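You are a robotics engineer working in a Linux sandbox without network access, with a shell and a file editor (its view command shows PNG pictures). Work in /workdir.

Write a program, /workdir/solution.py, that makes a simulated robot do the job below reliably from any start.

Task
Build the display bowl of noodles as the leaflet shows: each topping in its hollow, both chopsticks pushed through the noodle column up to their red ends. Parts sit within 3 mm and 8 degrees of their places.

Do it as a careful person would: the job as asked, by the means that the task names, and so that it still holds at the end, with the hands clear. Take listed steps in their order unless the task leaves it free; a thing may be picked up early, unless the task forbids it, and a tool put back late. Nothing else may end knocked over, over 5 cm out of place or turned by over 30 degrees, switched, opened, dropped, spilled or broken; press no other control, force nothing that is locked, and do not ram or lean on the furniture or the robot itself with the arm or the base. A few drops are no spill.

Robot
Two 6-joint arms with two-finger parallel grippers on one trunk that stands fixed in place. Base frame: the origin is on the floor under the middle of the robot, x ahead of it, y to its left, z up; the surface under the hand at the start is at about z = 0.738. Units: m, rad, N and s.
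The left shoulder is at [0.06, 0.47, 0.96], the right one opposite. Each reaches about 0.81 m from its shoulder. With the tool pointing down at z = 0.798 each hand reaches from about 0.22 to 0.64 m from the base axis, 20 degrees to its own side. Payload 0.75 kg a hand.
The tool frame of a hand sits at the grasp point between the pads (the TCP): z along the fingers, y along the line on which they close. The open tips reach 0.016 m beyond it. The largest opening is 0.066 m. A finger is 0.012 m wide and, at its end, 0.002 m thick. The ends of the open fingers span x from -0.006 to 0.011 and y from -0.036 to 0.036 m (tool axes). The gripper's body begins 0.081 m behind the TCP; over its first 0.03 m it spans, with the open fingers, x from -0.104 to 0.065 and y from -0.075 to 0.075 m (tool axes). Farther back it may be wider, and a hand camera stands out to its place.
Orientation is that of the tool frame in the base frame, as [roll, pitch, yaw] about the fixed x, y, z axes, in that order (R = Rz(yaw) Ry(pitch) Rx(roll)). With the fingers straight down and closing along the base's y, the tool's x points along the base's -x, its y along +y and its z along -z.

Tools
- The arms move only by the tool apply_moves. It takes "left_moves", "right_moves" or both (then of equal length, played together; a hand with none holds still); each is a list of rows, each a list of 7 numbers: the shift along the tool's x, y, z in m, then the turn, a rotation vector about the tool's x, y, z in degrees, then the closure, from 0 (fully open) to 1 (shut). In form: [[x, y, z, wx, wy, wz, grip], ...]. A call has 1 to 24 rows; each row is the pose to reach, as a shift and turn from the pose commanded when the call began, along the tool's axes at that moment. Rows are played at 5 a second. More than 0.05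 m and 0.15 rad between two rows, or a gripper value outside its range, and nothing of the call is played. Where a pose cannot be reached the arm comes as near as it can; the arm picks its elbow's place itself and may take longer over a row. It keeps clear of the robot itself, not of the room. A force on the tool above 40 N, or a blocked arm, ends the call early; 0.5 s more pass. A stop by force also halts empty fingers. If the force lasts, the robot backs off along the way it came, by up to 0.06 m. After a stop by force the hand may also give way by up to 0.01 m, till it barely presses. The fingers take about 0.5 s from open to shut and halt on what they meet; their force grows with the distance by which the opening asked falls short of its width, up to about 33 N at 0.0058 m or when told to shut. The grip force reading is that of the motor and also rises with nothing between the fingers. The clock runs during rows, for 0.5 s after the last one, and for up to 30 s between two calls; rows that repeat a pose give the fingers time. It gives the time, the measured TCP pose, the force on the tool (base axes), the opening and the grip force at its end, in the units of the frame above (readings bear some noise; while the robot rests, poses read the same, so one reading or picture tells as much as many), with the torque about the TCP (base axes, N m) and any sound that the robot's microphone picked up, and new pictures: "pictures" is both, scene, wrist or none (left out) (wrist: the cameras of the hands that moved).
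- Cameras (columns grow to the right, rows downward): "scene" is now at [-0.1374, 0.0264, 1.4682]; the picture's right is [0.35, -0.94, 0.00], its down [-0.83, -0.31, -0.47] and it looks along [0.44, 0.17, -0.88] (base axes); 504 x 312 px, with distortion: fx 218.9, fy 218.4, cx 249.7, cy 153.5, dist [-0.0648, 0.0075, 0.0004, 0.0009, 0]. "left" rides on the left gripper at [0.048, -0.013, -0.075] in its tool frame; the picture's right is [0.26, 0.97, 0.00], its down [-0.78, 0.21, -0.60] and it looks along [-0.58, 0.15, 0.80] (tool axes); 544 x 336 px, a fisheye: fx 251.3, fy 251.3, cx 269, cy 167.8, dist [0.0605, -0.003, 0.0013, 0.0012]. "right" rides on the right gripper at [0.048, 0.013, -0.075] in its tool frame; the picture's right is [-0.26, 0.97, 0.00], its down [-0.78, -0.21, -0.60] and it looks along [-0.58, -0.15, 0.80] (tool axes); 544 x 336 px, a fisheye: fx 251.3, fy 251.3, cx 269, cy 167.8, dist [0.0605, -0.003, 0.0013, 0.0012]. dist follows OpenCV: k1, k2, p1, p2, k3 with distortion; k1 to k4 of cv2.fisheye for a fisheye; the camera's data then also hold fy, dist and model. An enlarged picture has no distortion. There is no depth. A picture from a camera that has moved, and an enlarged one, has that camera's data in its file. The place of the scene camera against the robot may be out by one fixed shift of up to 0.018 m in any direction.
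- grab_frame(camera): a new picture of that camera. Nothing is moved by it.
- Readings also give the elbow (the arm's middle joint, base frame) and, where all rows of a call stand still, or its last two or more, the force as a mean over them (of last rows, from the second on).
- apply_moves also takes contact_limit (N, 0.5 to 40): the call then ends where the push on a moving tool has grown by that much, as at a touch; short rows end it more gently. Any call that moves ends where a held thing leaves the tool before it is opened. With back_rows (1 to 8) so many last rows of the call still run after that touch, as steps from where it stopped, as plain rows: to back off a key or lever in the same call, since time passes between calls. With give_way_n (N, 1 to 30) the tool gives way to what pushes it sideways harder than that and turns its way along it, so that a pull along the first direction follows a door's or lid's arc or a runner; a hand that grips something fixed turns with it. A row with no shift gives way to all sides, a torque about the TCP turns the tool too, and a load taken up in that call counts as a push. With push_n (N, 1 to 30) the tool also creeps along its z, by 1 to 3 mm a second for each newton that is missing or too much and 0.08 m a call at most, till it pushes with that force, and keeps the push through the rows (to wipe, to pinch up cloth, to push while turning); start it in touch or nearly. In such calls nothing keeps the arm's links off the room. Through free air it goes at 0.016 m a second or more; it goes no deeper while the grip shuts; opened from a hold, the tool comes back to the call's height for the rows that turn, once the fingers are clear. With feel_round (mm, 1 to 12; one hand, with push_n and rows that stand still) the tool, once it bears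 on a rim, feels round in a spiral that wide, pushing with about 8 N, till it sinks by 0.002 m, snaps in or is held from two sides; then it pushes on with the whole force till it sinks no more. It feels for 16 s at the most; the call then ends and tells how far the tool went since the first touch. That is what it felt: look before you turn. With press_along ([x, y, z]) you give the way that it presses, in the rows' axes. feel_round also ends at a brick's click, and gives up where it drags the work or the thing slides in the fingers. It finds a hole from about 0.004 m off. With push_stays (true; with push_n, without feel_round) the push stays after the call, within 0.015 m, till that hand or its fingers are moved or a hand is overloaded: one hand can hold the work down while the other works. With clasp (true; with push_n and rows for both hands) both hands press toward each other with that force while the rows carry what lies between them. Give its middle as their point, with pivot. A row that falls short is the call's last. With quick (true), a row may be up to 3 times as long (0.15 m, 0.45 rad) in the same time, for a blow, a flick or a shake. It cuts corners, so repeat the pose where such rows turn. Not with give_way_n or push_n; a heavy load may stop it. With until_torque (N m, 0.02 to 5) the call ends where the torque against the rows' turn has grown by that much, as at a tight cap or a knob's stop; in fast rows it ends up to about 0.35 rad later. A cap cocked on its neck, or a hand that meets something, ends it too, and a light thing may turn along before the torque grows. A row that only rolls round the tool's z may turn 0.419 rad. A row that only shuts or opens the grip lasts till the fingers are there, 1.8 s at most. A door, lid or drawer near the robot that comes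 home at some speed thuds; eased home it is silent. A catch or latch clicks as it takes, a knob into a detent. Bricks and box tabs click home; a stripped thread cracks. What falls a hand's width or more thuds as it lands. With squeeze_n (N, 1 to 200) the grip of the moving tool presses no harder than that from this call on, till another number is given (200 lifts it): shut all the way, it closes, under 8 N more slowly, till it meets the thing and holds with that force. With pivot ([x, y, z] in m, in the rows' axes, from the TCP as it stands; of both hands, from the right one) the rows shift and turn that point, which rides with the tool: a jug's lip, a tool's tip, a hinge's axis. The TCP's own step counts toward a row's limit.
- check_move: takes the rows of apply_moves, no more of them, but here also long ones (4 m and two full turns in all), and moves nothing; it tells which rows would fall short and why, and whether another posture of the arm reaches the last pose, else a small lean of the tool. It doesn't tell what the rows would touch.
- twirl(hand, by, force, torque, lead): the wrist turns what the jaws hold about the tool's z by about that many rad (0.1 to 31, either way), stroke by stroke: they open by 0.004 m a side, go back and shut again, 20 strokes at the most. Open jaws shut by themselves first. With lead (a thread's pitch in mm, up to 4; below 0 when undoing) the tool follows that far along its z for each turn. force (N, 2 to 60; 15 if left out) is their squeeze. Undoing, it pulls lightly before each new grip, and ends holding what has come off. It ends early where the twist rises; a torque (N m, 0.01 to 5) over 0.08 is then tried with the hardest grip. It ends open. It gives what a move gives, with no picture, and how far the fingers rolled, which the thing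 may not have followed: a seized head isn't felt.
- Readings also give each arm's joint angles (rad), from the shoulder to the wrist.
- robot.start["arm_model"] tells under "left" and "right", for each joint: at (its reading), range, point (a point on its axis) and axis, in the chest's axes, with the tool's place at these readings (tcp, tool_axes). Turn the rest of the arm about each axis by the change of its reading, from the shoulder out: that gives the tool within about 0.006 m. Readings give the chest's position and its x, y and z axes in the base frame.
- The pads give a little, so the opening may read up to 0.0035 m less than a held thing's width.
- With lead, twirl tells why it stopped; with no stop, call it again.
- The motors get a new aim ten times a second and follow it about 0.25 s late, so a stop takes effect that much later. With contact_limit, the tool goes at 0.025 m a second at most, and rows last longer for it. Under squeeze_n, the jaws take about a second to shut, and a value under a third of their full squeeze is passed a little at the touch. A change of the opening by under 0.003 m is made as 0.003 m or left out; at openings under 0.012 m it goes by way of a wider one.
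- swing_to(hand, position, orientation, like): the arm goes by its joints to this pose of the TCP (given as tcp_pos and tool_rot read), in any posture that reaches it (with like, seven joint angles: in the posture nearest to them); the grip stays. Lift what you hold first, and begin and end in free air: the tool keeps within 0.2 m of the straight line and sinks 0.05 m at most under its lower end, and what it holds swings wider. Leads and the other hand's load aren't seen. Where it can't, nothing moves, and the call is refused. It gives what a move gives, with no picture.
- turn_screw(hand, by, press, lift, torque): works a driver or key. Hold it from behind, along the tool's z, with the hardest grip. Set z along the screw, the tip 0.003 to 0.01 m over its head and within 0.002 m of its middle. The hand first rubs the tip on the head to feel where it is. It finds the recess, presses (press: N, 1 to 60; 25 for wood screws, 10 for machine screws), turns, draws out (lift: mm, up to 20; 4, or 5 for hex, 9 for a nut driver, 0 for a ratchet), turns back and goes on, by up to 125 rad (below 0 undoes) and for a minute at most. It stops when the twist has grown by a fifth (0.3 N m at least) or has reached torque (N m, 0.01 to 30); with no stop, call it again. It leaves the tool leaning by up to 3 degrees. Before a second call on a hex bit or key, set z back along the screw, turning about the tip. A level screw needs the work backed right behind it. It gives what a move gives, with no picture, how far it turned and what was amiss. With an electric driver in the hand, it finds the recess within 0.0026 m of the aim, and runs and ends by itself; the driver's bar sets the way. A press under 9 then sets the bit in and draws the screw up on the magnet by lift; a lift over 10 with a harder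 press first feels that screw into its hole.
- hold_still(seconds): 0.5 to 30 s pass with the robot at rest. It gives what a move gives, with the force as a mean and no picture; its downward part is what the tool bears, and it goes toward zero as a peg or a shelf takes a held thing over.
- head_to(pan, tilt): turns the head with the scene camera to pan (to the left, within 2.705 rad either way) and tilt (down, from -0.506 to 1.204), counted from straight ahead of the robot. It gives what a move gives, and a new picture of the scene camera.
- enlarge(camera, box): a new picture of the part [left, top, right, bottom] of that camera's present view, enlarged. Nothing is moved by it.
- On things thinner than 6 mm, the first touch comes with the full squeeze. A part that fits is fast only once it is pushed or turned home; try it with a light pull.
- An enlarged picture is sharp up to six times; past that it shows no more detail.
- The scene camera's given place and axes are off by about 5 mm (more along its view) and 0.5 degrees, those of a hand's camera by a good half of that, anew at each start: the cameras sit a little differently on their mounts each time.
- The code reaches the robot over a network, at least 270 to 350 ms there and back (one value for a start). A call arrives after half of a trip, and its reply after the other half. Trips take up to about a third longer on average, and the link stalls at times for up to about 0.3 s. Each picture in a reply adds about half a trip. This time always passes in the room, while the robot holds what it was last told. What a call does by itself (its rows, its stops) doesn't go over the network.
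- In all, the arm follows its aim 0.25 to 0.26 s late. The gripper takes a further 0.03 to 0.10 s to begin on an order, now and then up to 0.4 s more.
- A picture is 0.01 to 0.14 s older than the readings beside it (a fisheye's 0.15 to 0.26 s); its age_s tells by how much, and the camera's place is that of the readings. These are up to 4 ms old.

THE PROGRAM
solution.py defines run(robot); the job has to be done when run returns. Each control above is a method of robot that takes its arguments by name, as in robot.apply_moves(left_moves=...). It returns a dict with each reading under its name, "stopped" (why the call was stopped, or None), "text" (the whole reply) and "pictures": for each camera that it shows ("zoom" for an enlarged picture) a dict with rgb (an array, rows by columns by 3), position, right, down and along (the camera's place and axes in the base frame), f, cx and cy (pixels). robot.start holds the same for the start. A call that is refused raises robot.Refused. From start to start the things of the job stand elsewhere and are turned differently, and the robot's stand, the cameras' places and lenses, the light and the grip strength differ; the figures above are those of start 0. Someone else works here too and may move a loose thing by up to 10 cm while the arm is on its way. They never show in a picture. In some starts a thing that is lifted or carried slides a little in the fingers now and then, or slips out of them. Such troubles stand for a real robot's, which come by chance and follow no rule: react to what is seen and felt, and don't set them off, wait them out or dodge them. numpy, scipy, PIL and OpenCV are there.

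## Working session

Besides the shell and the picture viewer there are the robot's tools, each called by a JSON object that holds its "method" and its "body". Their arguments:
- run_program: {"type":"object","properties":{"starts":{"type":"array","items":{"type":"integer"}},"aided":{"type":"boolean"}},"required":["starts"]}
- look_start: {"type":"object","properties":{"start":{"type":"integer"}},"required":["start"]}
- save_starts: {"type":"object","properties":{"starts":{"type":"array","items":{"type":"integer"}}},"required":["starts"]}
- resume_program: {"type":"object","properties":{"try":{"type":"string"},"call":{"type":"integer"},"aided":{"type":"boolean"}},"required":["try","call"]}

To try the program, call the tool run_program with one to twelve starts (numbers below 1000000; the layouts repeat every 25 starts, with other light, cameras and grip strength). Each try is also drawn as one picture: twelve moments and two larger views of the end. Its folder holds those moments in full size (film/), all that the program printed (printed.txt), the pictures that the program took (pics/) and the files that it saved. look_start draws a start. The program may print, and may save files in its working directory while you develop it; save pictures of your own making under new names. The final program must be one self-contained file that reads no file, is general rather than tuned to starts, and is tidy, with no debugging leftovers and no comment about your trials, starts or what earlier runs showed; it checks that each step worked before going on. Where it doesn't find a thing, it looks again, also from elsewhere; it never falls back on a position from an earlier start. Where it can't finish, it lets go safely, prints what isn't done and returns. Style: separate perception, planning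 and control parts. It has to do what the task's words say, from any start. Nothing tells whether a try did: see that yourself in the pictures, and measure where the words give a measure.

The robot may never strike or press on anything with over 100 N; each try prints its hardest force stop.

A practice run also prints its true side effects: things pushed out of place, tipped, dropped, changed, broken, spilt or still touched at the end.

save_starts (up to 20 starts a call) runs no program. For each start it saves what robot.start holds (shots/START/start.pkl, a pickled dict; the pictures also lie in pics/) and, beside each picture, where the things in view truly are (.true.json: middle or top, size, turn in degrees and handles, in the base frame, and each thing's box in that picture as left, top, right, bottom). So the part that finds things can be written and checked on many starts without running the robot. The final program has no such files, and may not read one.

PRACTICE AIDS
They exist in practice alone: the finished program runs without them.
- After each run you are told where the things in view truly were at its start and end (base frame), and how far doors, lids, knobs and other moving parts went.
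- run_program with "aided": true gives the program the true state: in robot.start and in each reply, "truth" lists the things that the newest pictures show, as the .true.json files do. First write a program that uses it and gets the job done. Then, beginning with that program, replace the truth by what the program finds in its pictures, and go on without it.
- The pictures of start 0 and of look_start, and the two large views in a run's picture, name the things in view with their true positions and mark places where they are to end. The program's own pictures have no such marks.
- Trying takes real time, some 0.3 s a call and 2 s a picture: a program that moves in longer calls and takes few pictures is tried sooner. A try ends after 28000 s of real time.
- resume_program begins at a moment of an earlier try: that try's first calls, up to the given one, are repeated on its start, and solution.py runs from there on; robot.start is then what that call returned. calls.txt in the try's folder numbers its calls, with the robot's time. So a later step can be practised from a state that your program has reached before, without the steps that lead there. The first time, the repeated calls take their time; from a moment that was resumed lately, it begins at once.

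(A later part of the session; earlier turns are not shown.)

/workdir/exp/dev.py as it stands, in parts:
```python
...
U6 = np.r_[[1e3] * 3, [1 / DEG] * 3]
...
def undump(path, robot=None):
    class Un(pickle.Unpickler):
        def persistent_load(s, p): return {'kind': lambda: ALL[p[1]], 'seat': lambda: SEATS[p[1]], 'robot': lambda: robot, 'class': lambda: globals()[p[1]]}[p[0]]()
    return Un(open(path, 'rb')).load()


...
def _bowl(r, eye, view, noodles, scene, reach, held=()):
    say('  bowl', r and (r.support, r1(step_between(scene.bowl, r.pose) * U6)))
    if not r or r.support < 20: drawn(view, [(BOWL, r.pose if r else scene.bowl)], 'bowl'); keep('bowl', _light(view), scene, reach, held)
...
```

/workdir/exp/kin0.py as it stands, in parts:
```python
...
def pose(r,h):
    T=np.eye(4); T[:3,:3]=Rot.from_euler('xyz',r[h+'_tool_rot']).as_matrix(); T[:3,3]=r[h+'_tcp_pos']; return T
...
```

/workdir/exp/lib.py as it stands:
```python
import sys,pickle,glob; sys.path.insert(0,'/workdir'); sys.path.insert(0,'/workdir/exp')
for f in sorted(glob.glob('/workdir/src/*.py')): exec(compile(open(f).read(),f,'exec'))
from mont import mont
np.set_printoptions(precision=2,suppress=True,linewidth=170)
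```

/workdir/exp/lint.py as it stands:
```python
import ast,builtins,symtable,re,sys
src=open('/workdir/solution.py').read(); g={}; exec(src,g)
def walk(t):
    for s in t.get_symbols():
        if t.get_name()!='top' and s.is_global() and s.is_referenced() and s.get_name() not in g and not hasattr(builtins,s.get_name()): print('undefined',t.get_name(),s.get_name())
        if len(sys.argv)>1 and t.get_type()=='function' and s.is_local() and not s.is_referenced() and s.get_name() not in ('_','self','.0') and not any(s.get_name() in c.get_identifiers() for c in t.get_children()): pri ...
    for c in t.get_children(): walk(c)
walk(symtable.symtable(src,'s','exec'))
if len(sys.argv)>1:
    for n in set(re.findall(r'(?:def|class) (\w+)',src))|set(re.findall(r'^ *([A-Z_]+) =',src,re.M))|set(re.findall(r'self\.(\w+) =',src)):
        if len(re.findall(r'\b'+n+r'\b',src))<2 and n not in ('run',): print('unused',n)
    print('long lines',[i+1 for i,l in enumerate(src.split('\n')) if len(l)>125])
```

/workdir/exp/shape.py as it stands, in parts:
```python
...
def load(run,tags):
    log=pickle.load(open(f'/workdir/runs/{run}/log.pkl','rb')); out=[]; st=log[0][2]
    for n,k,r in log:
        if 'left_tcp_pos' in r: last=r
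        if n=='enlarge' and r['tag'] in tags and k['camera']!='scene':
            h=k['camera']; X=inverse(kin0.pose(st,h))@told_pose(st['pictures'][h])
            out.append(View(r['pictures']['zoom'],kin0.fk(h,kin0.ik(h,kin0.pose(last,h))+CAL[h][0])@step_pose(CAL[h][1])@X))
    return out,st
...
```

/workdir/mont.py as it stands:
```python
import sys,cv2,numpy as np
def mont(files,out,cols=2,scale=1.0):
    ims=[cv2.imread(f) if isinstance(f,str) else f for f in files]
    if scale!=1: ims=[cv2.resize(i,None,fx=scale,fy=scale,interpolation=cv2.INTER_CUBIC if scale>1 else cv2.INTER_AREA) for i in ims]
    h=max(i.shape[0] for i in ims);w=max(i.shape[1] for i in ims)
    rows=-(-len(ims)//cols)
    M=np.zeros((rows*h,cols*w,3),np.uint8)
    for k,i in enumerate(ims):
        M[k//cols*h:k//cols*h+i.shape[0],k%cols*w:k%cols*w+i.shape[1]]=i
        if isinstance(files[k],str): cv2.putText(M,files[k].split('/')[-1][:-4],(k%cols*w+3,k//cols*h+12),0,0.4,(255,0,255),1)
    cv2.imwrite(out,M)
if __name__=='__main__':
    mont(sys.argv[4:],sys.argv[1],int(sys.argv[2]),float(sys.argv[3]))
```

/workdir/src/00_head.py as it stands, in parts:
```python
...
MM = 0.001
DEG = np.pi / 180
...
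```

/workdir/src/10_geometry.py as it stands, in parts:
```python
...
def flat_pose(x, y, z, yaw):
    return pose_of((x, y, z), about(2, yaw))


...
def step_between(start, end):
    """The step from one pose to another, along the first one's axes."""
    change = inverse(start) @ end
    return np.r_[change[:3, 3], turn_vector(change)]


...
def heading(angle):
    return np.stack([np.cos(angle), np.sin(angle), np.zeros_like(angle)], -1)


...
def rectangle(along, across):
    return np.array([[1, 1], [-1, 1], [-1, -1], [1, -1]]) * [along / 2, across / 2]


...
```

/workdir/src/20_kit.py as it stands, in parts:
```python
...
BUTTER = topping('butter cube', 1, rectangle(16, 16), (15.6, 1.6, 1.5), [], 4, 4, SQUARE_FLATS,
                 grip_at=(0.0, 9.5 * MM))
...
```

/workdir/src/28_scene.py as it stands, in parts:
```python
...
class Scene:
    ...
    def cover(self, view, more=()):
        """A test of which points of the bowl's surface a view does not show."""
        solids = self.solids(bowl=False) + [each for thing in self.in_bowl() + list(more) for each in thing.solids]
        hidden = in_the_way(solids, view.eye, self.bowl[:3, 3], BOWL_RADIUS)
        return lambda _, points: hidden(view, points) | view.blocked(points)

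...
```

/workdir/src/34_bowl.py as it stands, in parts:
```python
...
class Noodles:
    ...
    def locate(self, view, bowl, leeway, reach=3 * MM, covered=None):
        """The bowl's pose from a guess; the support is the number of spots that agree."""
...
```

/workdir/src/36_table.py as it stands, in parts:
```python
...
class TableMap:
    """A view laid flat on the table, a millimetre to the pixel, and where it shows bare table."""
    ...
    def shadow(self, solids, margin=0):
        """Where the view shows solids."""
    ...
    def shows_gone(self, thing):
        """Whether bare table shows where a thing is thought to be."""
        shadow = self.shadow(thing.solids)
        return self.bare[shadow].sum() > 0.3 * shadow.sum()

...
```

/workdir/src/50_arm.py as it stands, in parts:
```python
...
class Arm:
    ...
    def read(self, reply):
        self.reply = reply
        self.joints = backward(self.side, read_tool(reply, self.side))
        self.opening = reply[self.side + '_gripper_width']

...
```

```bash
cd /workdir && cat exp/dev.py exp/x4.py build_exp.sh; wc runs/016_start0/trace.txt; cut -c1-170 runs/016_start0/trace.txt | head -150
```

```text
import pickle, time, traceback, os
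np.set_printoptions(precision=2, suppress=True, linewidth=170)
U6 = np.r_[[1e3] * 3, [1 / DEG] * 3]
ALL = {k.name: k for k in KINDS + (RACK, REST, LEAFLET)}


class Rec:
    def __init__(s, robot):
        s.r = robot; s.start = robot.start; s.Refused = robot.Refused; s.log = []; s.n = 0; s.t = 0; s.truth = robot.start.get('truth', [])
    def __getattr__(s, n):
        def f(**k):
            s.n += 1; r = getattr(s.r, n)(**k); s.t = r.get('time', s.t)
            if r.get('truth'): s.truth = r['truth']
            s.log.append((s.n, n, k, {a: b for a, b in r.items() if a not in ('pictures',)})); return r
        return f
    def save(s): pickle.dump(s.log, open('log.pkl', 'wb'))


class Pk(pickle.Pickler):
    def persistent_id(s, o):
        if isinstance(o, Kind): return ('kind', o.name)
        if isinstance(o, Seat): return ('seat', SEATS.index(o))
        if isinstance(o, Rec): return ('robot', 0)
        if isinstance(o, type) and o.__module__ == Kind.__module__: return ('class', o.__name__)


def dump(o, path):
    with open(path, 'wb') as f: Pk(f).dump(o)


def undump(path, robot=None):
    class Un(pickle.Unpickler):
        def persistent_load(s, p): return {'kind': lambda: ALL[p[1]], 'seat': lambda: SEATS[p[1]], 'robot': lambda: robot, 'class': lambda: globals()[p[1]]}[p[0]]()
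    return Un(open(path, 'rb')).load()


REC = [None]
def snap(job, *more):
    dump((REC[0].n, job, more), f'snap{REC[0].n}.pkl')


def drawn(view, items, name):
    im = np.ascontiguousarray(view.rgb[..., ::-1]).clip(0, 255).astype(np.uint8)
    for shape, pose in items:
        for p in view.project(moved(pose, shown_points(view, shape, pose, 200 if shape is not BOWL else 600)[0])):
            cv2.circle(im, (int(round(p[0])), int(round(p[1]))), 1, (255, 255, 0), -1)
    cv2.imwrite(f'v{REC[0].n:04d}_{name}.jpg', im)


def spy(cls, name, after):
    old = getattr(cls, name)
    def new(self, *a, **k):
        r = old(self, *a, **k); after(r, self, *a, **k); return r
    setattr(cls, name, new)


def _light(view):
    v = View.__new__(View); v.__dict__.update(view.__dict__); v._smooth = {}; v._edges = {}; return v


def say(*a): print(f'[{REC[0].n}]', *a)
def keep(name, *o): dump(o, f'd{REC[0].n:04d}_{name}.pkl')
def r1(v): return '(' + ' '.join(f'{x:.1f}' for x in v) + ')'
def _standing(r, eye, view, thing, scene, reach):
    say(f'  standing {thing.kind.name} {r.support:.2f}', r1(step_between(thing.pose, r.pose) * U6)); drawn(view, [(thing.kind.shape, r.pose)], 'stand')
    keep('stand', _light(view), thing, scene, reach)
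def _held(r, eye, view, kind, pose, reach, hidden=None):
    say(f'  held {r.support:.2f}', r1(step_between(pose, r.pose) * U6), 'sd', r1(np.sqrt(np.diag(r.spread)) * U6)); drawn(view, [(kind.shape, r.pose)], 'held')
    keep('held', _light(view), kind, pose, reach, eye.arm.tool)
def _bowl(r, eye, view, noodles, scene, reach, held=()):
    say('  bowl', r and (r.support, r1(step_between(scene.bowl, r.pose) * U6)))
    if not r or r.support < 20: drawn(view, [(BOWL, r.pose if r else scene.bowl)], 'bowl'); keep('bowl', _light(view), scene, reach, held)
def _seated(r, eye, view, seat, home, hidden):
    say(f'  seated {seat.kind.name} {r.support:.2f}', r1(step_between(home, r.pose) * U6)); drawn(view, [(seat.kind.shape, r.pose)], 'seated'); keep('seated', _light(view), seat, home)
spy(HandEye, 'find_standing', _standing); spy(HandEye, 'find_held', _held); spy(HandEye, 'find_bowl', _bowl); spy(HandEye, 'find_seated', _seated)
spy(HandEye, 'find_fingers', lambda r, eye: say('  fingers', r, eye.arm.model.mount[:3, 3] * 1e3))
spy(Head, 'find_bowl', lambda r, h, sc, *a: say('  head bowl', sc.bowl[:2, 3] * 1e3, round(yaw_of(sc.bowl) / DEG, 1)))
spy(Hands, 'pick', lambda r, h, t: say('  picked', t.thing.kind.name, f'w {h.arm.opening * 1e3:.1f} cost {t.cost:.1f} pitch {np.arcsin(t.hold.tool[2, 0]) / DEG:.0f}', t.seat and SEATS.index(t.seat)))
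spy(Hands, 'enter', lambda r, h, seat, mouth, k: say('  enter', k, r, r1(step_between(mouth, h.part) * U6), h.arm.reply[h.side + '_force']))
spy(Arm, 'play', lambda r, arm, *a, **k: r and say('  CUT', r))
_update = update_scene
def update_scene(scene, chart):
    keep('chart', _light(chart.view), scene); _update(scene, chart); say('  missing', [k.name for k in TONES if scene.missing(k)], len(scene.unseen))
    drawn(chart.view, [(t.kind.shape, t.pose) for t in scene.loose], 'chart')


def before(cls, name, first):
    old = getattr(cls, name)
    def new(self, *a, **k):
        first(self, *a, **k); return old(self, *a, **k)
    setattr(cls, name, new)


def _move(job, t, seats):
    say('MOVE', t.thing.kind.name, t.side, r1(t.thing.pose[:2, 3] * 1e3), [SEATS.index(s) for s in seats], f't={REC[0].t}'); snap(job, t, seats)
before(Job, 'move', _move)
before(Job, 'take_stock', lambda job: snap(job))
before(Hands, 'inspect', lambda h, t: say('INSPECT', t))
before(Hands, 'drag', lambda h, s: say('DRAG', s.side, s.poses[-1][:2, 3] * 1e3, round(yaw_of(s.poses[-1]) / DEG, 1)))
before(Hands, 'let_go', lambda h: say('  let go', r1((inverse(h.scene.bowl) @ h.part)[:3, 3] * 1e3), h.arm.reply[h.side + '_force']))


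def run(robot):
    import sys, contextlib
    REC[0] = r = Rec(robot); t0 = time.time()
    with open('trace.txt', 'w') as f, contextlib.redirect_stdout(f):
        try: experiment(r)
        except Exception: traceback.print_exc(file=f)
        finally: r.save()
    print(''.join([l[:110].rstrip() + '; ' for l in open('trace.txt') if l.startswith(('Trouble', 'Traceback', 'Not done', 'Done'))][-6:]), f'calls {r.n} t {r.t} real {time.time() - t0:.0f}')
def experiment(robot):
    Job(robot).build()
#!/bin/sh
cd /workdir; python3 - "$1" <<'PY'
import glob,sys
fs=sorted(glob.glob('src/[0-8]*.py'))+(['exp/dev.py','exp/%s.py'%sys.argv[1]] if sys.argv[1] else glob.glob('src/9*.py'))
open('solution.py','w').write('\n\n\n'.join(open(f).read().strip('\n') for f in fs)+'\n')
PY
python3 -c "exec(open('solution.py').read())"
python3 exp/lint.py
  358  2602 15676 runs/016_start0/trace.txt
[15]   missing ['butter cube'] 901
[18]   fingers True [ 41.76 -13.3  -71.35]
[19]   bowl (571, '(5.3 16.0 -9.9 0.3 -1.4 1.0)')
[23]   bowl (612, '(-3.0 1.2 0.4 -0.2 0.5 -0.1)')
[26]   bowl (603, '(-1.8 -0.7 -0.0 -0.1 -0.2 -0.1)')
[28]   bowl (628, '(1.3 -0.1 -1.9 0.2 -0.0 0.1)')
[32]   fingers True [ 49.57  10.51 -78.4 ]
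[33]   bowl (631, '(7.5 0.2 0.1 -2.4 0.2 -0.6)')
[35]   bowl (615, '(-0.9 -5.7 1.3 -0.4 -0.2 -0.2)')
[37]   bowl (674, '(1.1 -0.7 1.1 -0.2 -0.1 -0.2)')
[39]   bowl (597, '(-0.2 -0.2 -0.2 -0.0 0.1 -0.1)')
[39] INSPECT [0.62 0.17 0.75]
[44]   missing ['butter cube'] 719
[44] INSPECT [ 0.59 -0.03  0.75]
[48]   missing ['butter cube'] 619
[48] INSPECT [0.52 0.22 0.75]
[51]   missing ['butter cube'] 572
[51] INSPECT [0.58 0.41 0.75]
[53]   missing ['butter cube'] 547
[53] INSPECT [ 0.23 -0.53  0.75]
[57]   missing ['butter cube'] 498
[57] INSPECT [0.22 0.05 0.75]
[62]   missing ['butter cube'] 423
[62] INSPECT [0.22 0.64 0.75]
[66]   missing ['butter cube'] 374
[66] INSPECT [ 0.63 -0.58  0.75]
[71]   missing ['butter cube'] 334
[71] INSPECT [ 0.42 -0.57  0.75]
[73]   missing ['butter cube'] 294
[73] INSPECT [ 0.22 -0.37  0.75]
[75]   missing [] 221
[75] MOVE bamboo shoot left (263.5 108.6) [] t=200.3
[80]   standing bamboo shoot 0.87 (-1.2 0.1 0.6 -0.2 -1.2 179.4)
[84]   picked bamboo shoot w 13.8 cost 5.0 pitch -0 None
[86]   held 0.93 (0.3 -0.1 0.4 -0.1 0.9 -0.2) sd (0.1 0.0 0.2 0.3 0.5 0.2)
[87]   let go (371.9 116.2 -70.5) [-2.9, -0.3, 18.7]
[90] MOVE sweetcorn left (253.6 -60.3) [] t=234.8
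[94]   standing sweetcorn 0.94 (0.7 -1.1 1.0 -0.4 0.4 91.5)
[99]   picked sweetcorn w 40.3 cost 5.0 pitch -0 None
[102]   held 0.93 (-0.2 0.1 -3.8 0.3 0.5 0.2) sd (0.1 0.1 0.2 0.4 0.3 0.6)
[103]   let go (407.3 179.4 -69.9) [-5.6, -1.8, 16.6]
[106] DRAG right [362.67  20.41] -19.6
[122]   head bowl [387.11   4.73] -21.5
[122] DRAG left [345.85  33.27] -81.5
[135]   head bowl [349.26  39.81] -77.7
[135] MOVE bamboo shoot left (433.9 465.4) [3] t=338.8
[139]   standing bamboo shoot 0.91 (-0.1 0.8 1.2 -0.7 0.0 0.2)
[142]   picked bamboo shoot w 13.8 cost 0.0 pitch -0 3
[144]   held 0.80 (-0.2 0.0 1.0 0.1 0.8 -0.3) sd (0.1 0.1 0.2 0.4 0.8 0.3)
[144]   bowl (102, '(-0.1 0.1 -0.1 0.0 0.0 0.1)')
[148]   enter 0 True (0.7 -0.7 -4.2 -0.4 -0.0 -0.3) [7.9, -9.3, 9.1]
[148]   let go (8.6 59.0 -4.3) [7.9, -9.3, 9.1]
[152]   bowl (107, '(0.4 0.1 0.2 -0.0 -0.2 0.0)')
[152]   seated bamboo shoot 0.77 (0.5 -0.6 0.2 -0.0 0.0 -0.0)
[152]   standing bamboo shoot 0.75 (0.6 -0.5 0.5 0.0 -0.0 0.0)
[152] MOVE bamboo shoot right (401.0 -170.4) [2] t=372.3
[157]   standing bamboo shoot 0.92 (1.0 0.5 1.7 -0.0 -0.8 179.7)
[159]   picked bamboo shoot w 13.8 cost 2.0 pitch 20 2
[163]   held 0.80 (1.9 0.0 -0.3 -0.8 -7.3 0.1) sd (0.1 0.0 0.2 0.4 1.3 0.3)
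[163]   bowl (92, '(0.0 1.2 0.4 0.1 -0.2 0.0)')
[165]   enter 0 True (-2.0 -0.4 -3.2 -0.2 0.3 -0.4) [9.1, 22.9, -1.9]
[165]   let go (-22.4 61.0 -2.9) [9.1, 22.9, -1.9]
[169]   bowl (95, '(-0.0 0.8 0.2 0.0 -0.2 0.2)')
[169]   seated bamboo shoot 0.74 (-1.0 -0.0 0.2 0.0 0.0 0.5)
[169]   standing bamboo shoot 0.79 (-1.5 0.5 3.9 0.3 0.2 0.1)
[169] MOVE fish cake left (398.1 585.4) [1] t=414.8
[174]   standing fish cake 0.96 (0.0 -1.4 0.6 0.3 -0.1 -20.3)
[179]   picked fish cake w 28.2 cost 0.0 pitch -0 1
[182]   held 0.91 (0.1 0.2 0.1 0.5 -0.0 0.2) sd (0.1 0.1 0.3 0.5 0.5 1.4)
[182]   bowl (114, '(0.2 0.9 -0.2 -0.1 -0.1 0.1)')
[184]   enter 0 True (0.0 0.9 -5.0 -0.1 -0.0 -0.1) [2.6, -6.9, 7.8]
[184]   let go (21.0 -29.0 -5.1) [2.6, -6.9, 7.8]
[188]   bowl (121, '(0.3 0.7 0.1 -0.0 -0.0 0.3)')
[188]   seated fish cake 0.94 (-0.4 0.6 -0.1 0.0 0.0 0.0)
[188]   standing fish cake 0.94 (-0.3 0.5 -0.2 -0.0 0.0 0.1)
[188] MOVE fish cake left (362.9 421.4) [0] t=455.9
[191]   standing fish cake 0.96 (0.3 0.7 0.0 -0.1 -0.3 26.0)
[194]   picked fish cake w 28.2 cost 0.0 pitch -0 0
[196]   held 0.95 (0.3 -0.1 -0.1 -0.3 -0.8 0.0) sd (0.1 0.1 0.3 0.5 0.5 1.4)
[196]   bowl (103, '(0.4 0.7 0.1 0.0 0.0 0.3)')
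[198]   enter 0 True (0.2 0.9 -5.1 0.0 0.1 0.1) [3.5, -5.1, 11.8]
[198]   let go (-24.8 -27.6 -5.0) [3.5, -5.1, 11.8]
[202]   bowl (108, '(0.4 0.8 -0.0 -0.0 -0.0 0.3)')
[202]   seated fish cake 0.95 (0.1 0.6 -0.0 0.0 0.0 0.2)
[202]   standing fish cake 0.95 (0.1 0.6 -0.2 0.1 0.0 0.7)
[202] MOVE egg half left (466.1 546.6) [5] t=482.4
[206]   standing egg half 0.88 (-0.7 -1.2 1.2 0.2 -0.1 -1.5)
[211]   picked egg half w 35.0 cost 0.2 pitch 10 5
[214]   held 0.86 (-3.8 0.0 -0.8 0.1 -3.7 0.1) sd (0.1 0.1 0.2 0.9 0.8 0.5)
[214]   bowl (59, '(0.9 0.7 1.6 0.0 -0.2 0.2)')
[219]   enter 0 True (0.0 -0.4 -6.4 -0.0 0.1 0.0) [6.7, -11.9, 3.0]
[219]   let go (81.6 -29.9 -4.8) [6.7, -11.9, 3.0]
[223]   bowl (84, '(0.1 0.2 -0.4 -0.1 -0.1 0.3)')
[223]   seated egg half 0.86 (-0.0 -0.5 0.0 -0.0 -0.0 -0.0)
[223]   standing egg half 0.86 (-0.0 -0.5 -0.0 -0.0 -0.0 -0.1)
[223] MOVE egg half left (463.1 286.4) [4] t=522.4
[226]   standing egg half 0.90 (-0.9 -0.2 0.6 0.0 -0.3 -2.0)
[232]   picked egg half w 35.0 cost 0.0 pitch -0 4
[234]   held 0.81 (0.5 0.1 -0.2 -0.0 -0.4 0.3) sd (0.1 0.1 0.2 0.5 0.4 0.5)
[234]   bowl (73, '(-0.0 0.4 0.2 -0.0 0.0 0.3)')
[236]   enter 0 True (0.4 -0.4 -5.4 -0.1 -0.1 0.4) [6.1, -14.2, 5.6]
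[236]   let go (49.9 -69.8 -5.2) [6.1, -14.2, 5.6]
[240]   bowl (80, '(-0.6 0.1 -1.2 -0.1 0.0 0.2)')
[240]   seated egg half 0.89 (0.1 -0.5 0.0 0.0 0.0 0.4)
[240]   standing egg half 0.89 (0.2 -0.5 -0.0 0.0 -0.0 0.5)
[240] MOVE pork slice left (442.4 373.0) [6] t=551.9
[244]   standing pork slice 0.88 (0.7 0.1 0.0 -0.0 -0.0 -0.6)
[249]   picked pork slice w 48.5 cost 0.0 pitch -0 6
[251]   held 0.86 (0.0 0.7 0.6 0.6 -0.0 -1.3) sd (0.1 0.1 0.2 0.5 0.4 1.1)
[251]   bowl (93, '(0.3 0.6 -0.2 0.0 0.0 0.3)')
[254]   enter 0 True (0.7 0.1 -5.0 -0.1 -0.1 -0.0) [3.3, -3.8, 13.6]
[254]   let go (-86.4 6.6 -5.1) [3.3, -3.8, 13.6]
[258]   bowl (113, '(0.4 0.7 -0.2 0.0 0.1 0.3)')
[258]   seated pork slice 0.86 (0.5 0.2 -0.2 0.1 -0.0 -1.4)
[258]   standing pork slice 0.88 (0.5 0.3 -0.0 0.4 -0.2 -3.9)
[258] MOVE pork slice left (312.5 302.1) [8] t=585.7
[261]   standing pork slice 0.88 (-0.4 0.7 0.2 -0.1 -0.1 -0.9)
[263]   picked pork slice w 48.4 cost 0.0 pitch -0 8
[265]   held 0.88 (0.4 -0.1 0.0 -0.1 -0.1 -0.8) sd (0.1 0.1 0.2 0.5 0.4 1.1)
[265]   bowl (66, '(0.3 0.6 -0.8 -0.6 0.2 0.2)')
[267]   enter 0 True (-0.8 0.7 -5.5 -0.0 -0.0 0.2) [2.4, -6.5, 11.6]
[267]   let go (-7.8 -86.0 -5.1) [2.4, -6.5, 11.6]
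[271]   bowl (73, '(0.6 0.8 -0.6 -0.3 0.1 0.3)')
[271]   seated pork slice 0.88 (-0.5 0.4 -0.3 -0.0 0.1 -1.5)
[271]   standing pork slice 0.88 (-0.6 0.4 -0.3 -0.2 0.3 -2.0)
[271] MOVE pork slice left (297.1 457.3) [7] t=610.1
[275]   standing pork slice 0.88 (-0.5 -0.4 0.7 0.0 0.1 -26.2)
[278]   picked pork slice w 48.4 cost 0.2 pitch 10 7
[280]   held 0.85 (0.0 -0.0 0.0 -0.2 -0.8 -0.5) sd (0.1 0.1 0.2 0.6 0.6 1.0)
[280]   bowl None
[280]   bowl None
Trouble: the bowl is not where it was
[285]   head bowl [349.45  39.64] -77.4
[292]   missing ['pork slice', 'butter cube'] 592
[292] INSPECT [0.51 0.05 0.75]
[296]   missing ['pork slice', 'butter cube'] 423
[296] INSPECT [0.45 0.16 0.75]
[298]   missing ['pork slice', 'butter cube'] 328
[298] INSPECT [0.59 0.38 0.75]
[300]   missing ['pork slice', 'butter cube'] 271
[300] INSPECT [ 0.48 -0.06  0.75]
[305]   missing ['pork slice', 'butter cube'] 219
[305] INSPECT [ 0.35 -0.09  0.75]
[307]   missing ['pork slice', 'butter cube'] 199
[307] INSPECT [ 0.63 -0.58  0.75]
[310]   missing ['pork slice', 'butter cube'] 159
[310] INSPECT [ 0.42 -0.57  0.75]
[312]   missing ['pork slice', 'butter cube'] 119
[312] INSPECT [ 0.66 -0.11  0.75]
[315]   missing ['pork slice', 'butter cube'] 109
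```

```bash
cd /workdir && ls runs/016_start0 | grep -v '^d0' | tr '\n' ' ' | cut -c1-3000; python3 mont.py /tmp/m.png 4 0.7 runs/016_start17/v0267_bowl.jpg runs/016_start0/v0280_bowl.jpg runs/016_start0/v0169_seated.jpg runs/016_start0/v0169_stand.jpg runs/016_start0/v0163_held.jpg runs/016_start0/v0075_chart.jpg runs/016_start0/v0271_seated.jpg runs/016_start0/v0265_held.jpg
```

```text
calls.txt film film.png log.pkl pics printed.txt snap135.pkl snap152.pkl snap169.pkl snap188.pkl snap202.pkl snap223.pkl snap240.pkl snap258.pkl snap271.pkl snap280.pkl snap352.pkl snap422.pkl snap490.pkl snap560.pkl snap75.pkl snap90.pkl solution.py trace.txt v0015_chart.jpg v0044_chart.jpg v0048_chart.jpg v0051_chart.jpg v0053_chart.jpg v0057_chart.jpg v0062_chart.jpg v0066_chart.jpg v0071_chart.jpg v0073_chart.jpg v0075_chart.jpg v0080_stand.jpg v0086_held.jpg v0094_stand.jpg v0102_held.jpg v0139_stand.jpg v0144_held.jpg v0152_seated.jpg v0152_stand.jpg v0157_stand.jpg v0163_held.jpg v0169_seated.jpg v0169_stand.jpg v0174_stand.jpg v0182_held.jpg v0188_seated.jpg v0188_stand.jpg v0191_stand.jpg v0196_held.jpg v0202_seated.jpg v0202_stand.jpg v0206_stand.jpg v0214_held.jpg v0223_seated.jpg v0223_stand.jpg v0226_stand.jpg v0234_held.jpg v0240_seated.jpg v0240_stand.jpg v0244_stand.jpg v0251_held.jpg v0258_seated.jpg v0258_stand.jpg v0261_stand.jpg v0265_held.jpg v0271_seated.jpg v0271_stand.jpg v0275_stand.jpg v0280_bowl.jpg v0280_held.jpg v0292_chart.jpg v0296_chart.jpg v0298_chart.jpg v0300_chart.jpg v0305_chart.jpg v0307_chart.jpg v0310_chart.jpg v0312_chart.jpg v0315_chart.jpg v0317_chart.jpg v0321_chart.jpg v0325_chart.jpg v0327_chart.jpg v0331_chart.jpg v0334_chart.jpg v0336_chart.jpg v0340_chart.jpg v0343_chart.jpg v0345_chart.jpg v0349_chart.jpg v0352_chart.jpg v0364_chart.jpg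 v0367_chart.jpg v0369_chart.jpg v0371_chart.jpg v0375_chart.jpg v0377_chart.jpg v0380_chart.jpg v0382_chart.jpg v0385_chart.jpg v0387_chart.jpg v0391_chart.jpg v0395_chart.jpg v0397_chart.jpg v0401_chart.jpg v0404_chart.jpg v0406_chart.jpg v0410_chart.jpg v0413_chart.jpg v0415_chart.jpg v0419_chart.jpg v0422_chart.jpg v0434_chart.jpg v0437_chart.jpg v0439_chart.jpg v0441_chart.jpg v0445_chart.jpg v0447_chart.jpg v0450_chart.jpg v0452_chart.jpg v0455_chart.jpg v0457_chart.jpg v0461_chart.jpg v0465_chart.jpg v0467_chart.jpg v0471_chart.jpg v0474_chart.jpg v0478_chart.jpg v0481_chart.jpg v0484_chart.jpg v0487_chart.jpg v0490_chart.jpg v0502_chart.jpg v0505_chart.jpg v0507_chart.jpg v0509_chart.jpg v0513_chart.jpg v0515_chart.jpg v0518_chart.jpg v0520_chart.jpg v0523_chart.jpg v0525_chart.jpg v0529_chart.jpg v0533_chart.jpg v0535_chart.jpg v0539_chart.jpg v0542_chart.jpg v0544_chart.jpg v0548_chart.jpg v0551_chart.jpg v0553_chart.jpg v0557_chart.jpg v0560_chart.jpg v0572_chart.jpg v0575_chart.jpg v0577_chart.jpg v0579_chart.jpg v0583_chart.jpg v0585_chart.jpg v0587_chart.jpg v0590_chart.jpg v0592_chart.jpg v0595_chart.jpg v0599_chart.jpg v0603_chart.jpg v0605_chart.jpg v0609_chart.jpg v0612_chart.jpg v0614_chart.jpg v0618_chart.jpg v0621_chart.jpg v0623_chart.jpg v0627_chart.jpg 
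```

View /tmp/m.png

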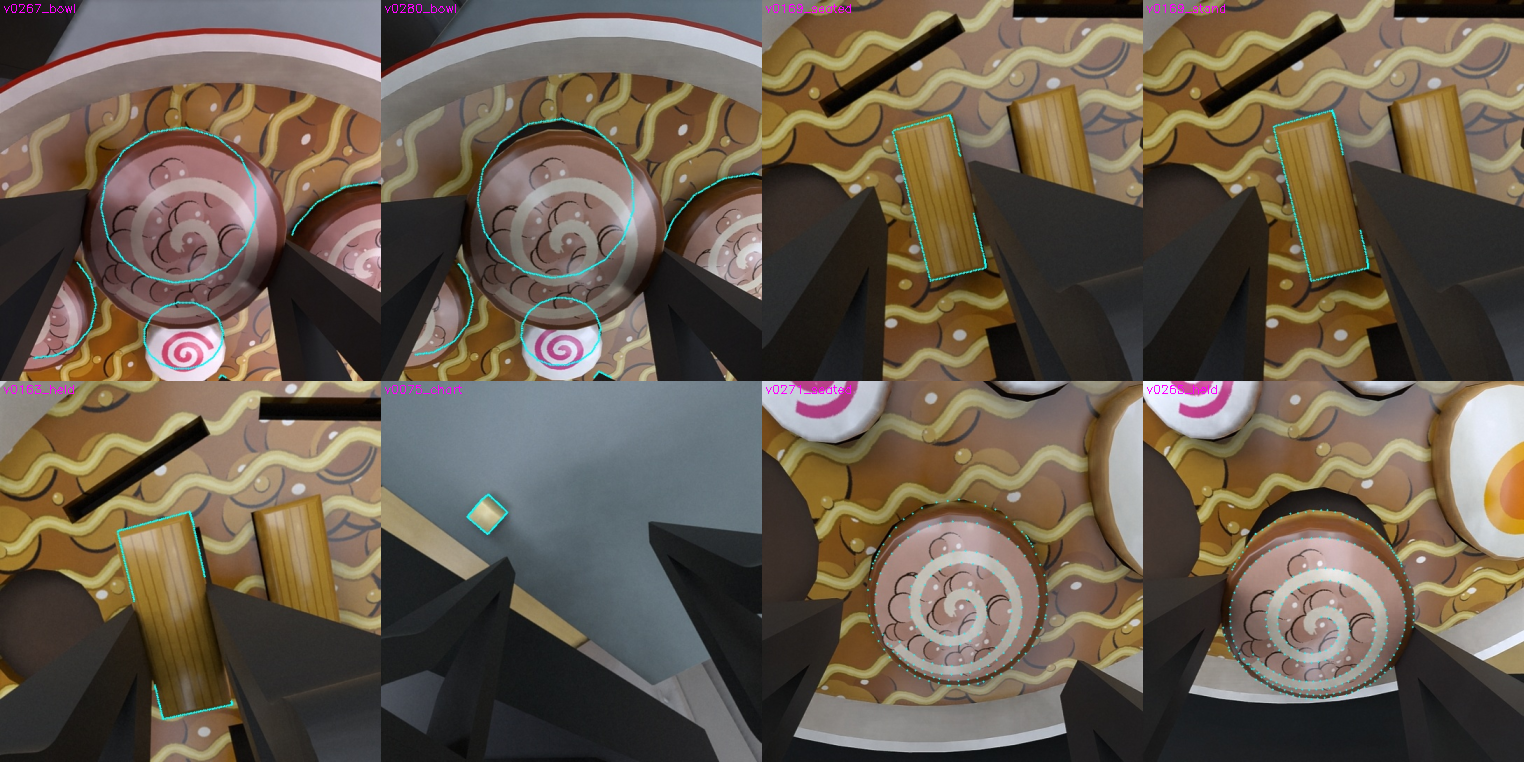

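```bash
cd /workdir && grep -n -B6 -A12 "CUT" runs/016_start17/trace.txt | cut -c1-220 | head -60; cat exp/devlib.py; cat exp/sub.py; python3 - <<'E'
import pickle
L=pickle.load(open('runs/016_start17/log.pkl','rb'))
for i,(n,name,k,r) in enumerate(L):
    if r.get('stopped'):
        for j in (i-1,i):
            n,name,k,r=L[j]
            print(n,name,{a:(len(b) if isinstance(b,list) else b) for a,b in k.items()}); print(r['text'][:900])
E
```

```text
66-[166]   bowl (133, '(0.1 0.3 -0.9 -0.1 0.1 0.1)')
67-[166]   seated fish cake 0.95 (-0.5 0.1 -0.0 0.0 0.0 -0.0)
68-[166]   standing fish cake 0.95 (-0.5 0.0 -0.1 0.1 0.0 0.1)
69-[166] MOVE egg half left (407.3 364.0) [5] t=361.0
70-[169]   standing egg half 0.89 (-0.1 -0.7 0.2 0.1 -0.3 -2.6)
71-[172]   picked egg half w 35.0 cost 0.6 pitch 10 5
72:[173]   CUT stopped in row 6 (left hand): the held thing left the tool; the commanded pose is now the measured one
73-Trouble: stopped in row 6 (left hand): the held thing left the tool; the commanded pose is now the measured one
74-[178]   head bowl [347.08  25.73] -78.8
75-[185]   missing [] 637
76-[185] MOVE egg half left (430.2 288.5) [5] t=383.8
77-[188]   standing egg half 0.89 (-0.1 -0.6 0.5 0.3 -0.4 -1.5)
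78-[191]   picked egg half w 35.0 cost 0.6 pitch 10 5
79-[193]   held 0.87 (0.3 -0.0 -0.0 -0.1 -0.9 0.1) sd (0.1 0.1 0.2 0.6 0.5 0.5)
80-[193]   bowl (63, '(-0.0 0.5 0.3 0.1 0.1 -0.0)')
81-[198]   enter 0 True (0.3 -0.7 -4.7 -0.4 -0.2 -0.2) [14.2, -22.3, -0.7]
82-[198]   let go (80.5 -30.0 -4.6) [14.2, -22.3, -0.7]
83-[202]   bowl (88, '(-0.2 0.5 -0.0 -0.0 0.1 0.0)')
84-[202]   seated egg half 0.89 (0.3 -0.5 0.2 -0.0 0.1 -0.1)
exec(open('/workdir/exp/lib.py').read())
_s=open('/workdir/exp/dev.py').read(); exec(_s[:_s.index('def spy(')])
def sub(f,a,b,n=1):
    f='/workdir/src/'+[x for x in __import__('os').listdir('/workdir/src') if x.startswith(f)][0] if len(f)==2 else f
    s=open(f).read(); assert a in s,(f,a); open(f,'w').write(s.replace(a,b,n))
def cut(f,a,b,new=''):
    f='/workdir/src/'+[x for x in __import__('os').listdir('/workdir/src') if x.startswith(f)][0] if len(f)==2 else f
    s=open(f).read(); i=s.index(a); j=s.index(b,i+1) if b else len(s); open(f,'w').write(s[:i]+new+s[j:]); return s[i:j]
172 apply_moves {'left_moves': 3, 'pictures': 'none'}
time: 374.6
left_tcp_pos: [0.4132, 0.3492, 0.7623]
left_tool_rot: [-3.135, -0.175, 2.957]
left_force: [0.8, 0.0, 2.4]
left_mean force: [0.58, -0.39, 3.57]
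left_moment: [0.0, 0.2, 0.06]
left_gripper_width: 0.035
left_grasp_force: 33.3
left_joint angles: [0.314, 0.555, 0.0, 1.862, 0.038, 0.899, 0.101]
left_elbow: [0.2581, 0.4059, 1.1839]
right_tcp_pos: [0.2559, -0.5661, 1.053]
right_tool_rot: [-3.105, -0.043, -3.088]
right_force: [8.0, -3.6, 2.7]
right_mean force: [7.4, -3.07, 2.89]
right_moment: [-0.19, -0.24, 0.03]
right_gripper_width: 0.0189
right_grasp_force: 0.0
right_joint angles: [-0.408, -0.452, 0.0, 2.035, -0.052, 1.583, -0.463]
right_elbow: [-0.0111, -0.4391, 1.2561]
left joints allow a turn about the tool's z of: [3.142, -2.967]
chest position: [-0.0, -0.0001, 0.9601]
chest axes: [[1.0, 0.0, 0.0], [0.0, 1.0, 0.0], [0.0, 0.0, 1.0]]
head pan, tilt: [0.0, 0.85]
173 apply_moves {'left_moves': 18, 'pictures': 'none'}
time: 377.1
left_tcp_pos: [0.4495, 0.2302, 0.8217]
left_tool_rot: [3.124, -0.089, -2.859]
left_force: [-1.7, 0.3, 0.1]
left_moment: [-0.12, -0.03, 0.03]
left_gripper_width: 0.0
left_grasp_force: 24.3
left_joint angles: [0.529, 0.588, 0.0, 1.531, 0.059, 1.1, 0.782]
left_elbow: [0.246, 0.3611, 1.177]
right_tcp_pos: [0.2559, -0.5662, 1.053]
right_tool_rot: [-3.105, -0.044, -3.09]
right_force: [0.5, 0.4, 0.0]
right_moment: [-0.07, -0.05, 0.0]
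right_gripper_width: 0.0189
right_grasp_force: 0.0
right_joint angles: [-0.408, -0.452, 0.0, 2.035, -0.052, 1.583, -0.463]
right_elbow: [-0.0111, -0.4391, 1.2561]
left joints allow a turn about the tool's z of: [3.84, -2.269]
chest position: [-0.0, -0.0001, 0.9601]
chest axes: [[1.0, 0.0, 0.0], [0.0, 1.0, 0.0], [0.0, 0.0, 1.0]]
head pan, tilt: [0.0, 0.85]
stopped in row 6 (left hand): the held thing left the tool; the commanded pose is now the measured 
```

View /workdir/runs/016_start0/film.png

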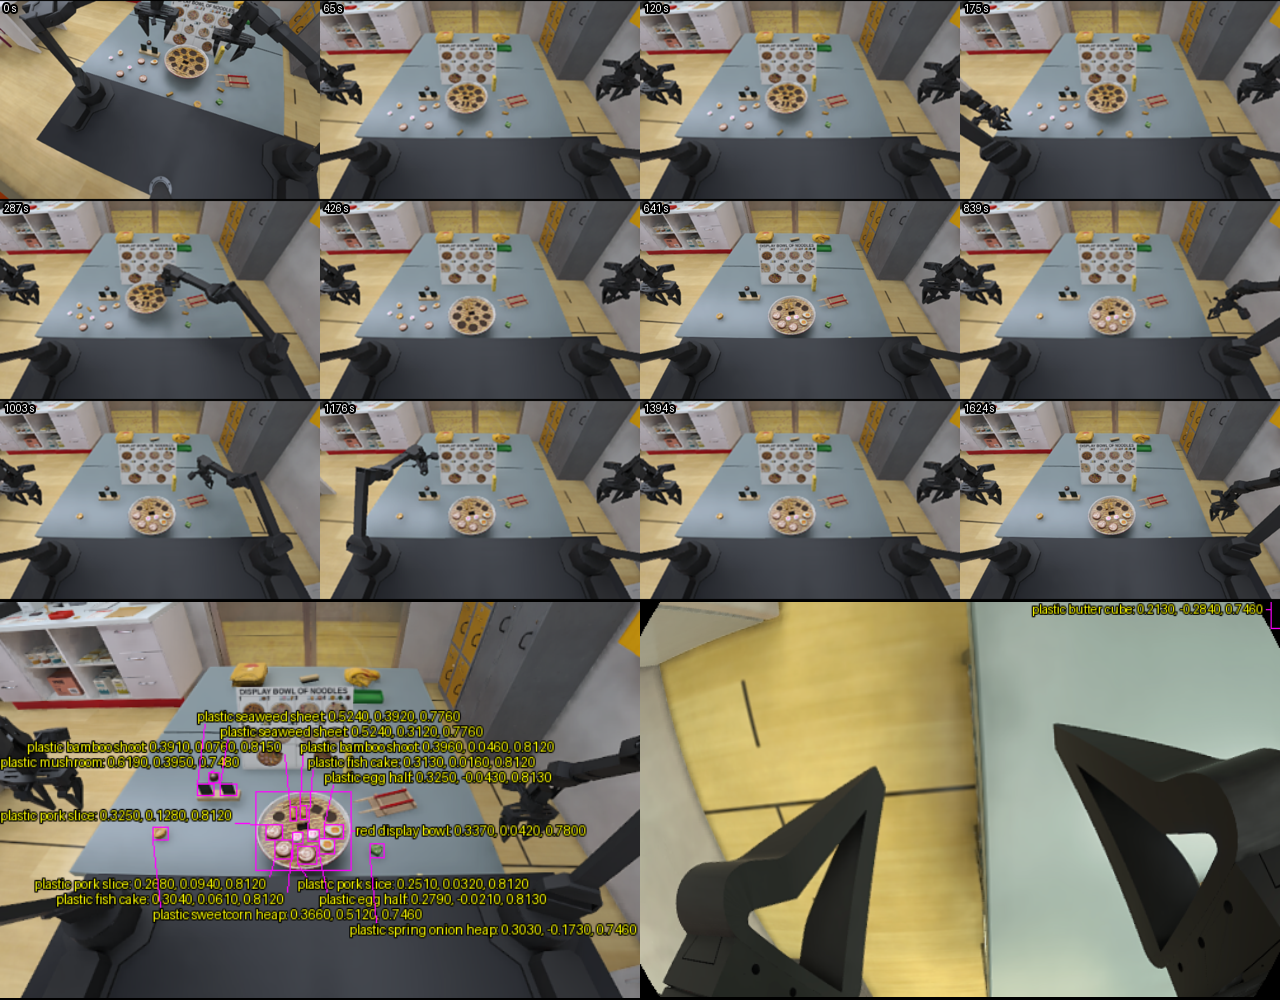

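```bash
cd /workdir && cat > /tmp/a.py <<'E'
exec(open('/workdir/exp/devlib.py').read())
n,job,more=undump('runs/016_start0/snap271.pkl')
view,scene=undump('runs/016_start0/d0292_chart.pkl')
chart=TableMap(view,scene.table,rectangle(0.3,0.7)+[0.47,scene.bowl[1,3]])
b=[t for t in scene.loose if t.kind is BUTTER][0]; print(b.pose[:3,3], chart.shows_gone(b))
im=chart.picture.clip(0,255).astype(np.uint8)[...,::-1].copy(); im2=im.copy(); im2[chart.bare,1]=220; im2[chart.shadow(b.solids),2]=255
cv2.imwrite('/tmp/a.png',cv2.resize(np.hstack([im[340:560,:220],im2[340:560,:220]]),None,fx=2.5,fy=2.5))
for run,sn,d in (('016_start0',271,280),('016_start17',259,267)):
    n,job,more=undump(f'runs/{run}/snap{sn}.pkl')
    view,scene,reach,held=undump(f'runs/{run}/d{d:04d}_bowl.pkl')
    for off in (0,2,5,8,12,16,24):
      for dirn in (0,1.57):
        g=scene.bowl@flat_pose(*(off*MM*heading(dirn))[:2],0,0)
        f=job.hands.head.noodles.locate(view,g,np.r_[3*MM,3*MM,.7*MM,.3*DEG,.3*DEG,1*DEG],3.5*MM,scene.cover(view,held))
        print(off,f.support,step_between(scene.bowl,f.pose)*U6)
E
timeout 300 python3 /tmp/a.py
```

```text
[ 0.22 -0.29  0.75] True
0 64 [0.33 0.54 0.24 0.05 0.01 0.19]
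0 64 [0.33 0.54 0.24 0.05 0.01 0.19]
2 63 [0.36 0.57 0.16 0.04 0.08 0.22]
2 63 [0.35 0.57 0.18 0.03 0.07 0.22]
5 0 [5. 0. 0. 0. 0. 0.]
5 0 [0. 5. 0. 0. 0. 0.]
8 0 [8. 0. 0. 0. 0. 0.]
8 0 [0.01 8.   0.   0.   0.   0.  ]
12 0 [12.  0.  0.  0.  0.  0.]
12 0 [ 0.01 12.    0.    0.    0.    0.  ]
16 9 [20.64  0.54 -1.26  0.02 -0.14 -1.11]
16 0 [ 0.01 16.    0.    0.    0.    0.  ]
24 0 [24.  0.  0.  0.  0.  0.]
24 0 [ 0.02 24.    0.    0.    0.    0.  ]
0 57 [ 0.24  0.37  0.2  -0.05 -0.05 -0.01]
0 57 [ 0.24  0.37  0.2  -0.05 -0.05 -0.01]
2 58 [ 0.27  0.41  0.12 -0.06  0.01  0.02]
2 58 [ 0.27  0.42  0.12 -0.07  0.01  0.02]
5 0 [5. 0. 0. 0. 0. 0.]
5 0 [0. 5. 0. 0. 0. 0.]
8 0 [8. 0. 0. 0. 0. 0.]
8 0 [0.01 8.   0.   0.   0.   0.  ]
12 0 [12.  0.  0.  0.  0.  0.]
12 0 [ 0.01 12.    0.    0.    0.    0.  ]
16 5 [19.32  0.54 -0.28 -0.12 -0.52 -0.71]
16 0 [ 0.01 16.    0.    0.    0.    0.  ]
24 0 [24.  0.  0.  0.  0.  0.]
24 0 [ 0.02 24.    0.    0.    0.    0.  ]
```

View /tmp/a.png

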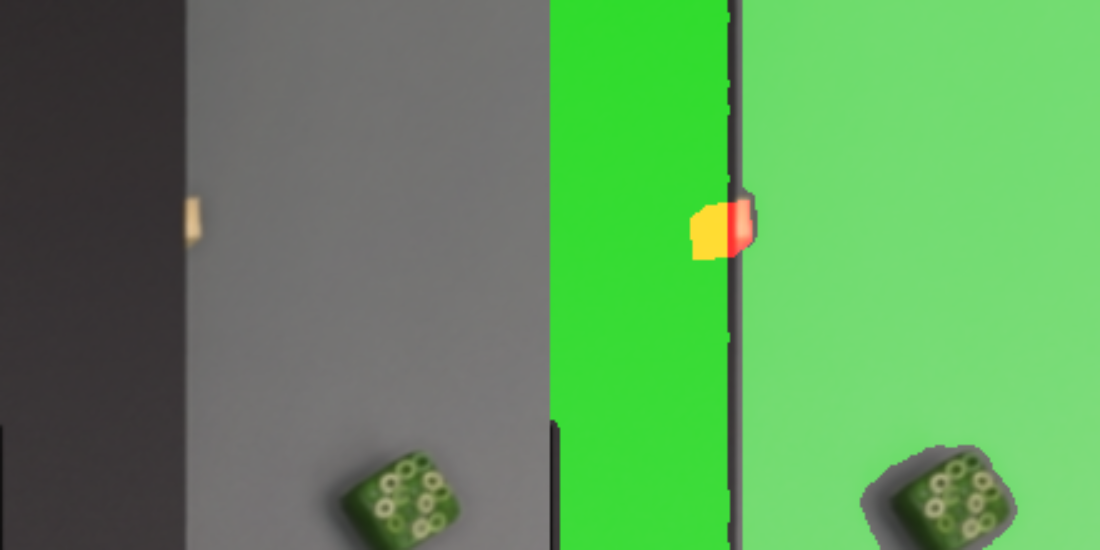

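```bash
cd /workdir && cat > /tmp/a.py <<'E'
exec(open('/workdir/exp/devlib.py').read())
ims=[]
for f in ('016_start0/d0015','016_start0/d0292','016_start17/d0185'):
    view,scene=undump(f'runs/{f}_chart.pkl')
    chart=TableMap(view,scene.table,rectangle(0.3,0.7)+[0.47,scene.bowl[1,3]])
    print(scene.top.round(2).tolist())
    im=chart.picture.clip(0,255).astype(np.uint8)[...,::-1].copy(); im[chart.bare,1]=220; ims.append(im)
cv2.imwrite('/tmp/a.png',cv2.resize(np.hstack(ims),None,fx=.6,fy=.6,interpolation=cv2.INTER_AREA))
E
timeout 300 python3 /tmp/a.py
```

```text
[[0.86, 0.72], [0.25, 0.72], [0.24, 0.71], [0.24, -0.54], [0.24, -0.54], [0.86, -0.57]]
[[0.86, 0.72], [0.25, 0.72], [0.24, 0.71], [0.24, -0.54], [0.24, -0.54], [0.86, -0.57]]
[[0.86, 0.72], [0.24, 0.72], [0.22, 0.7], [0.22, -0.05], [0.25, -0.56], [0.25, -0.57], [0.86, -0.53]]
```

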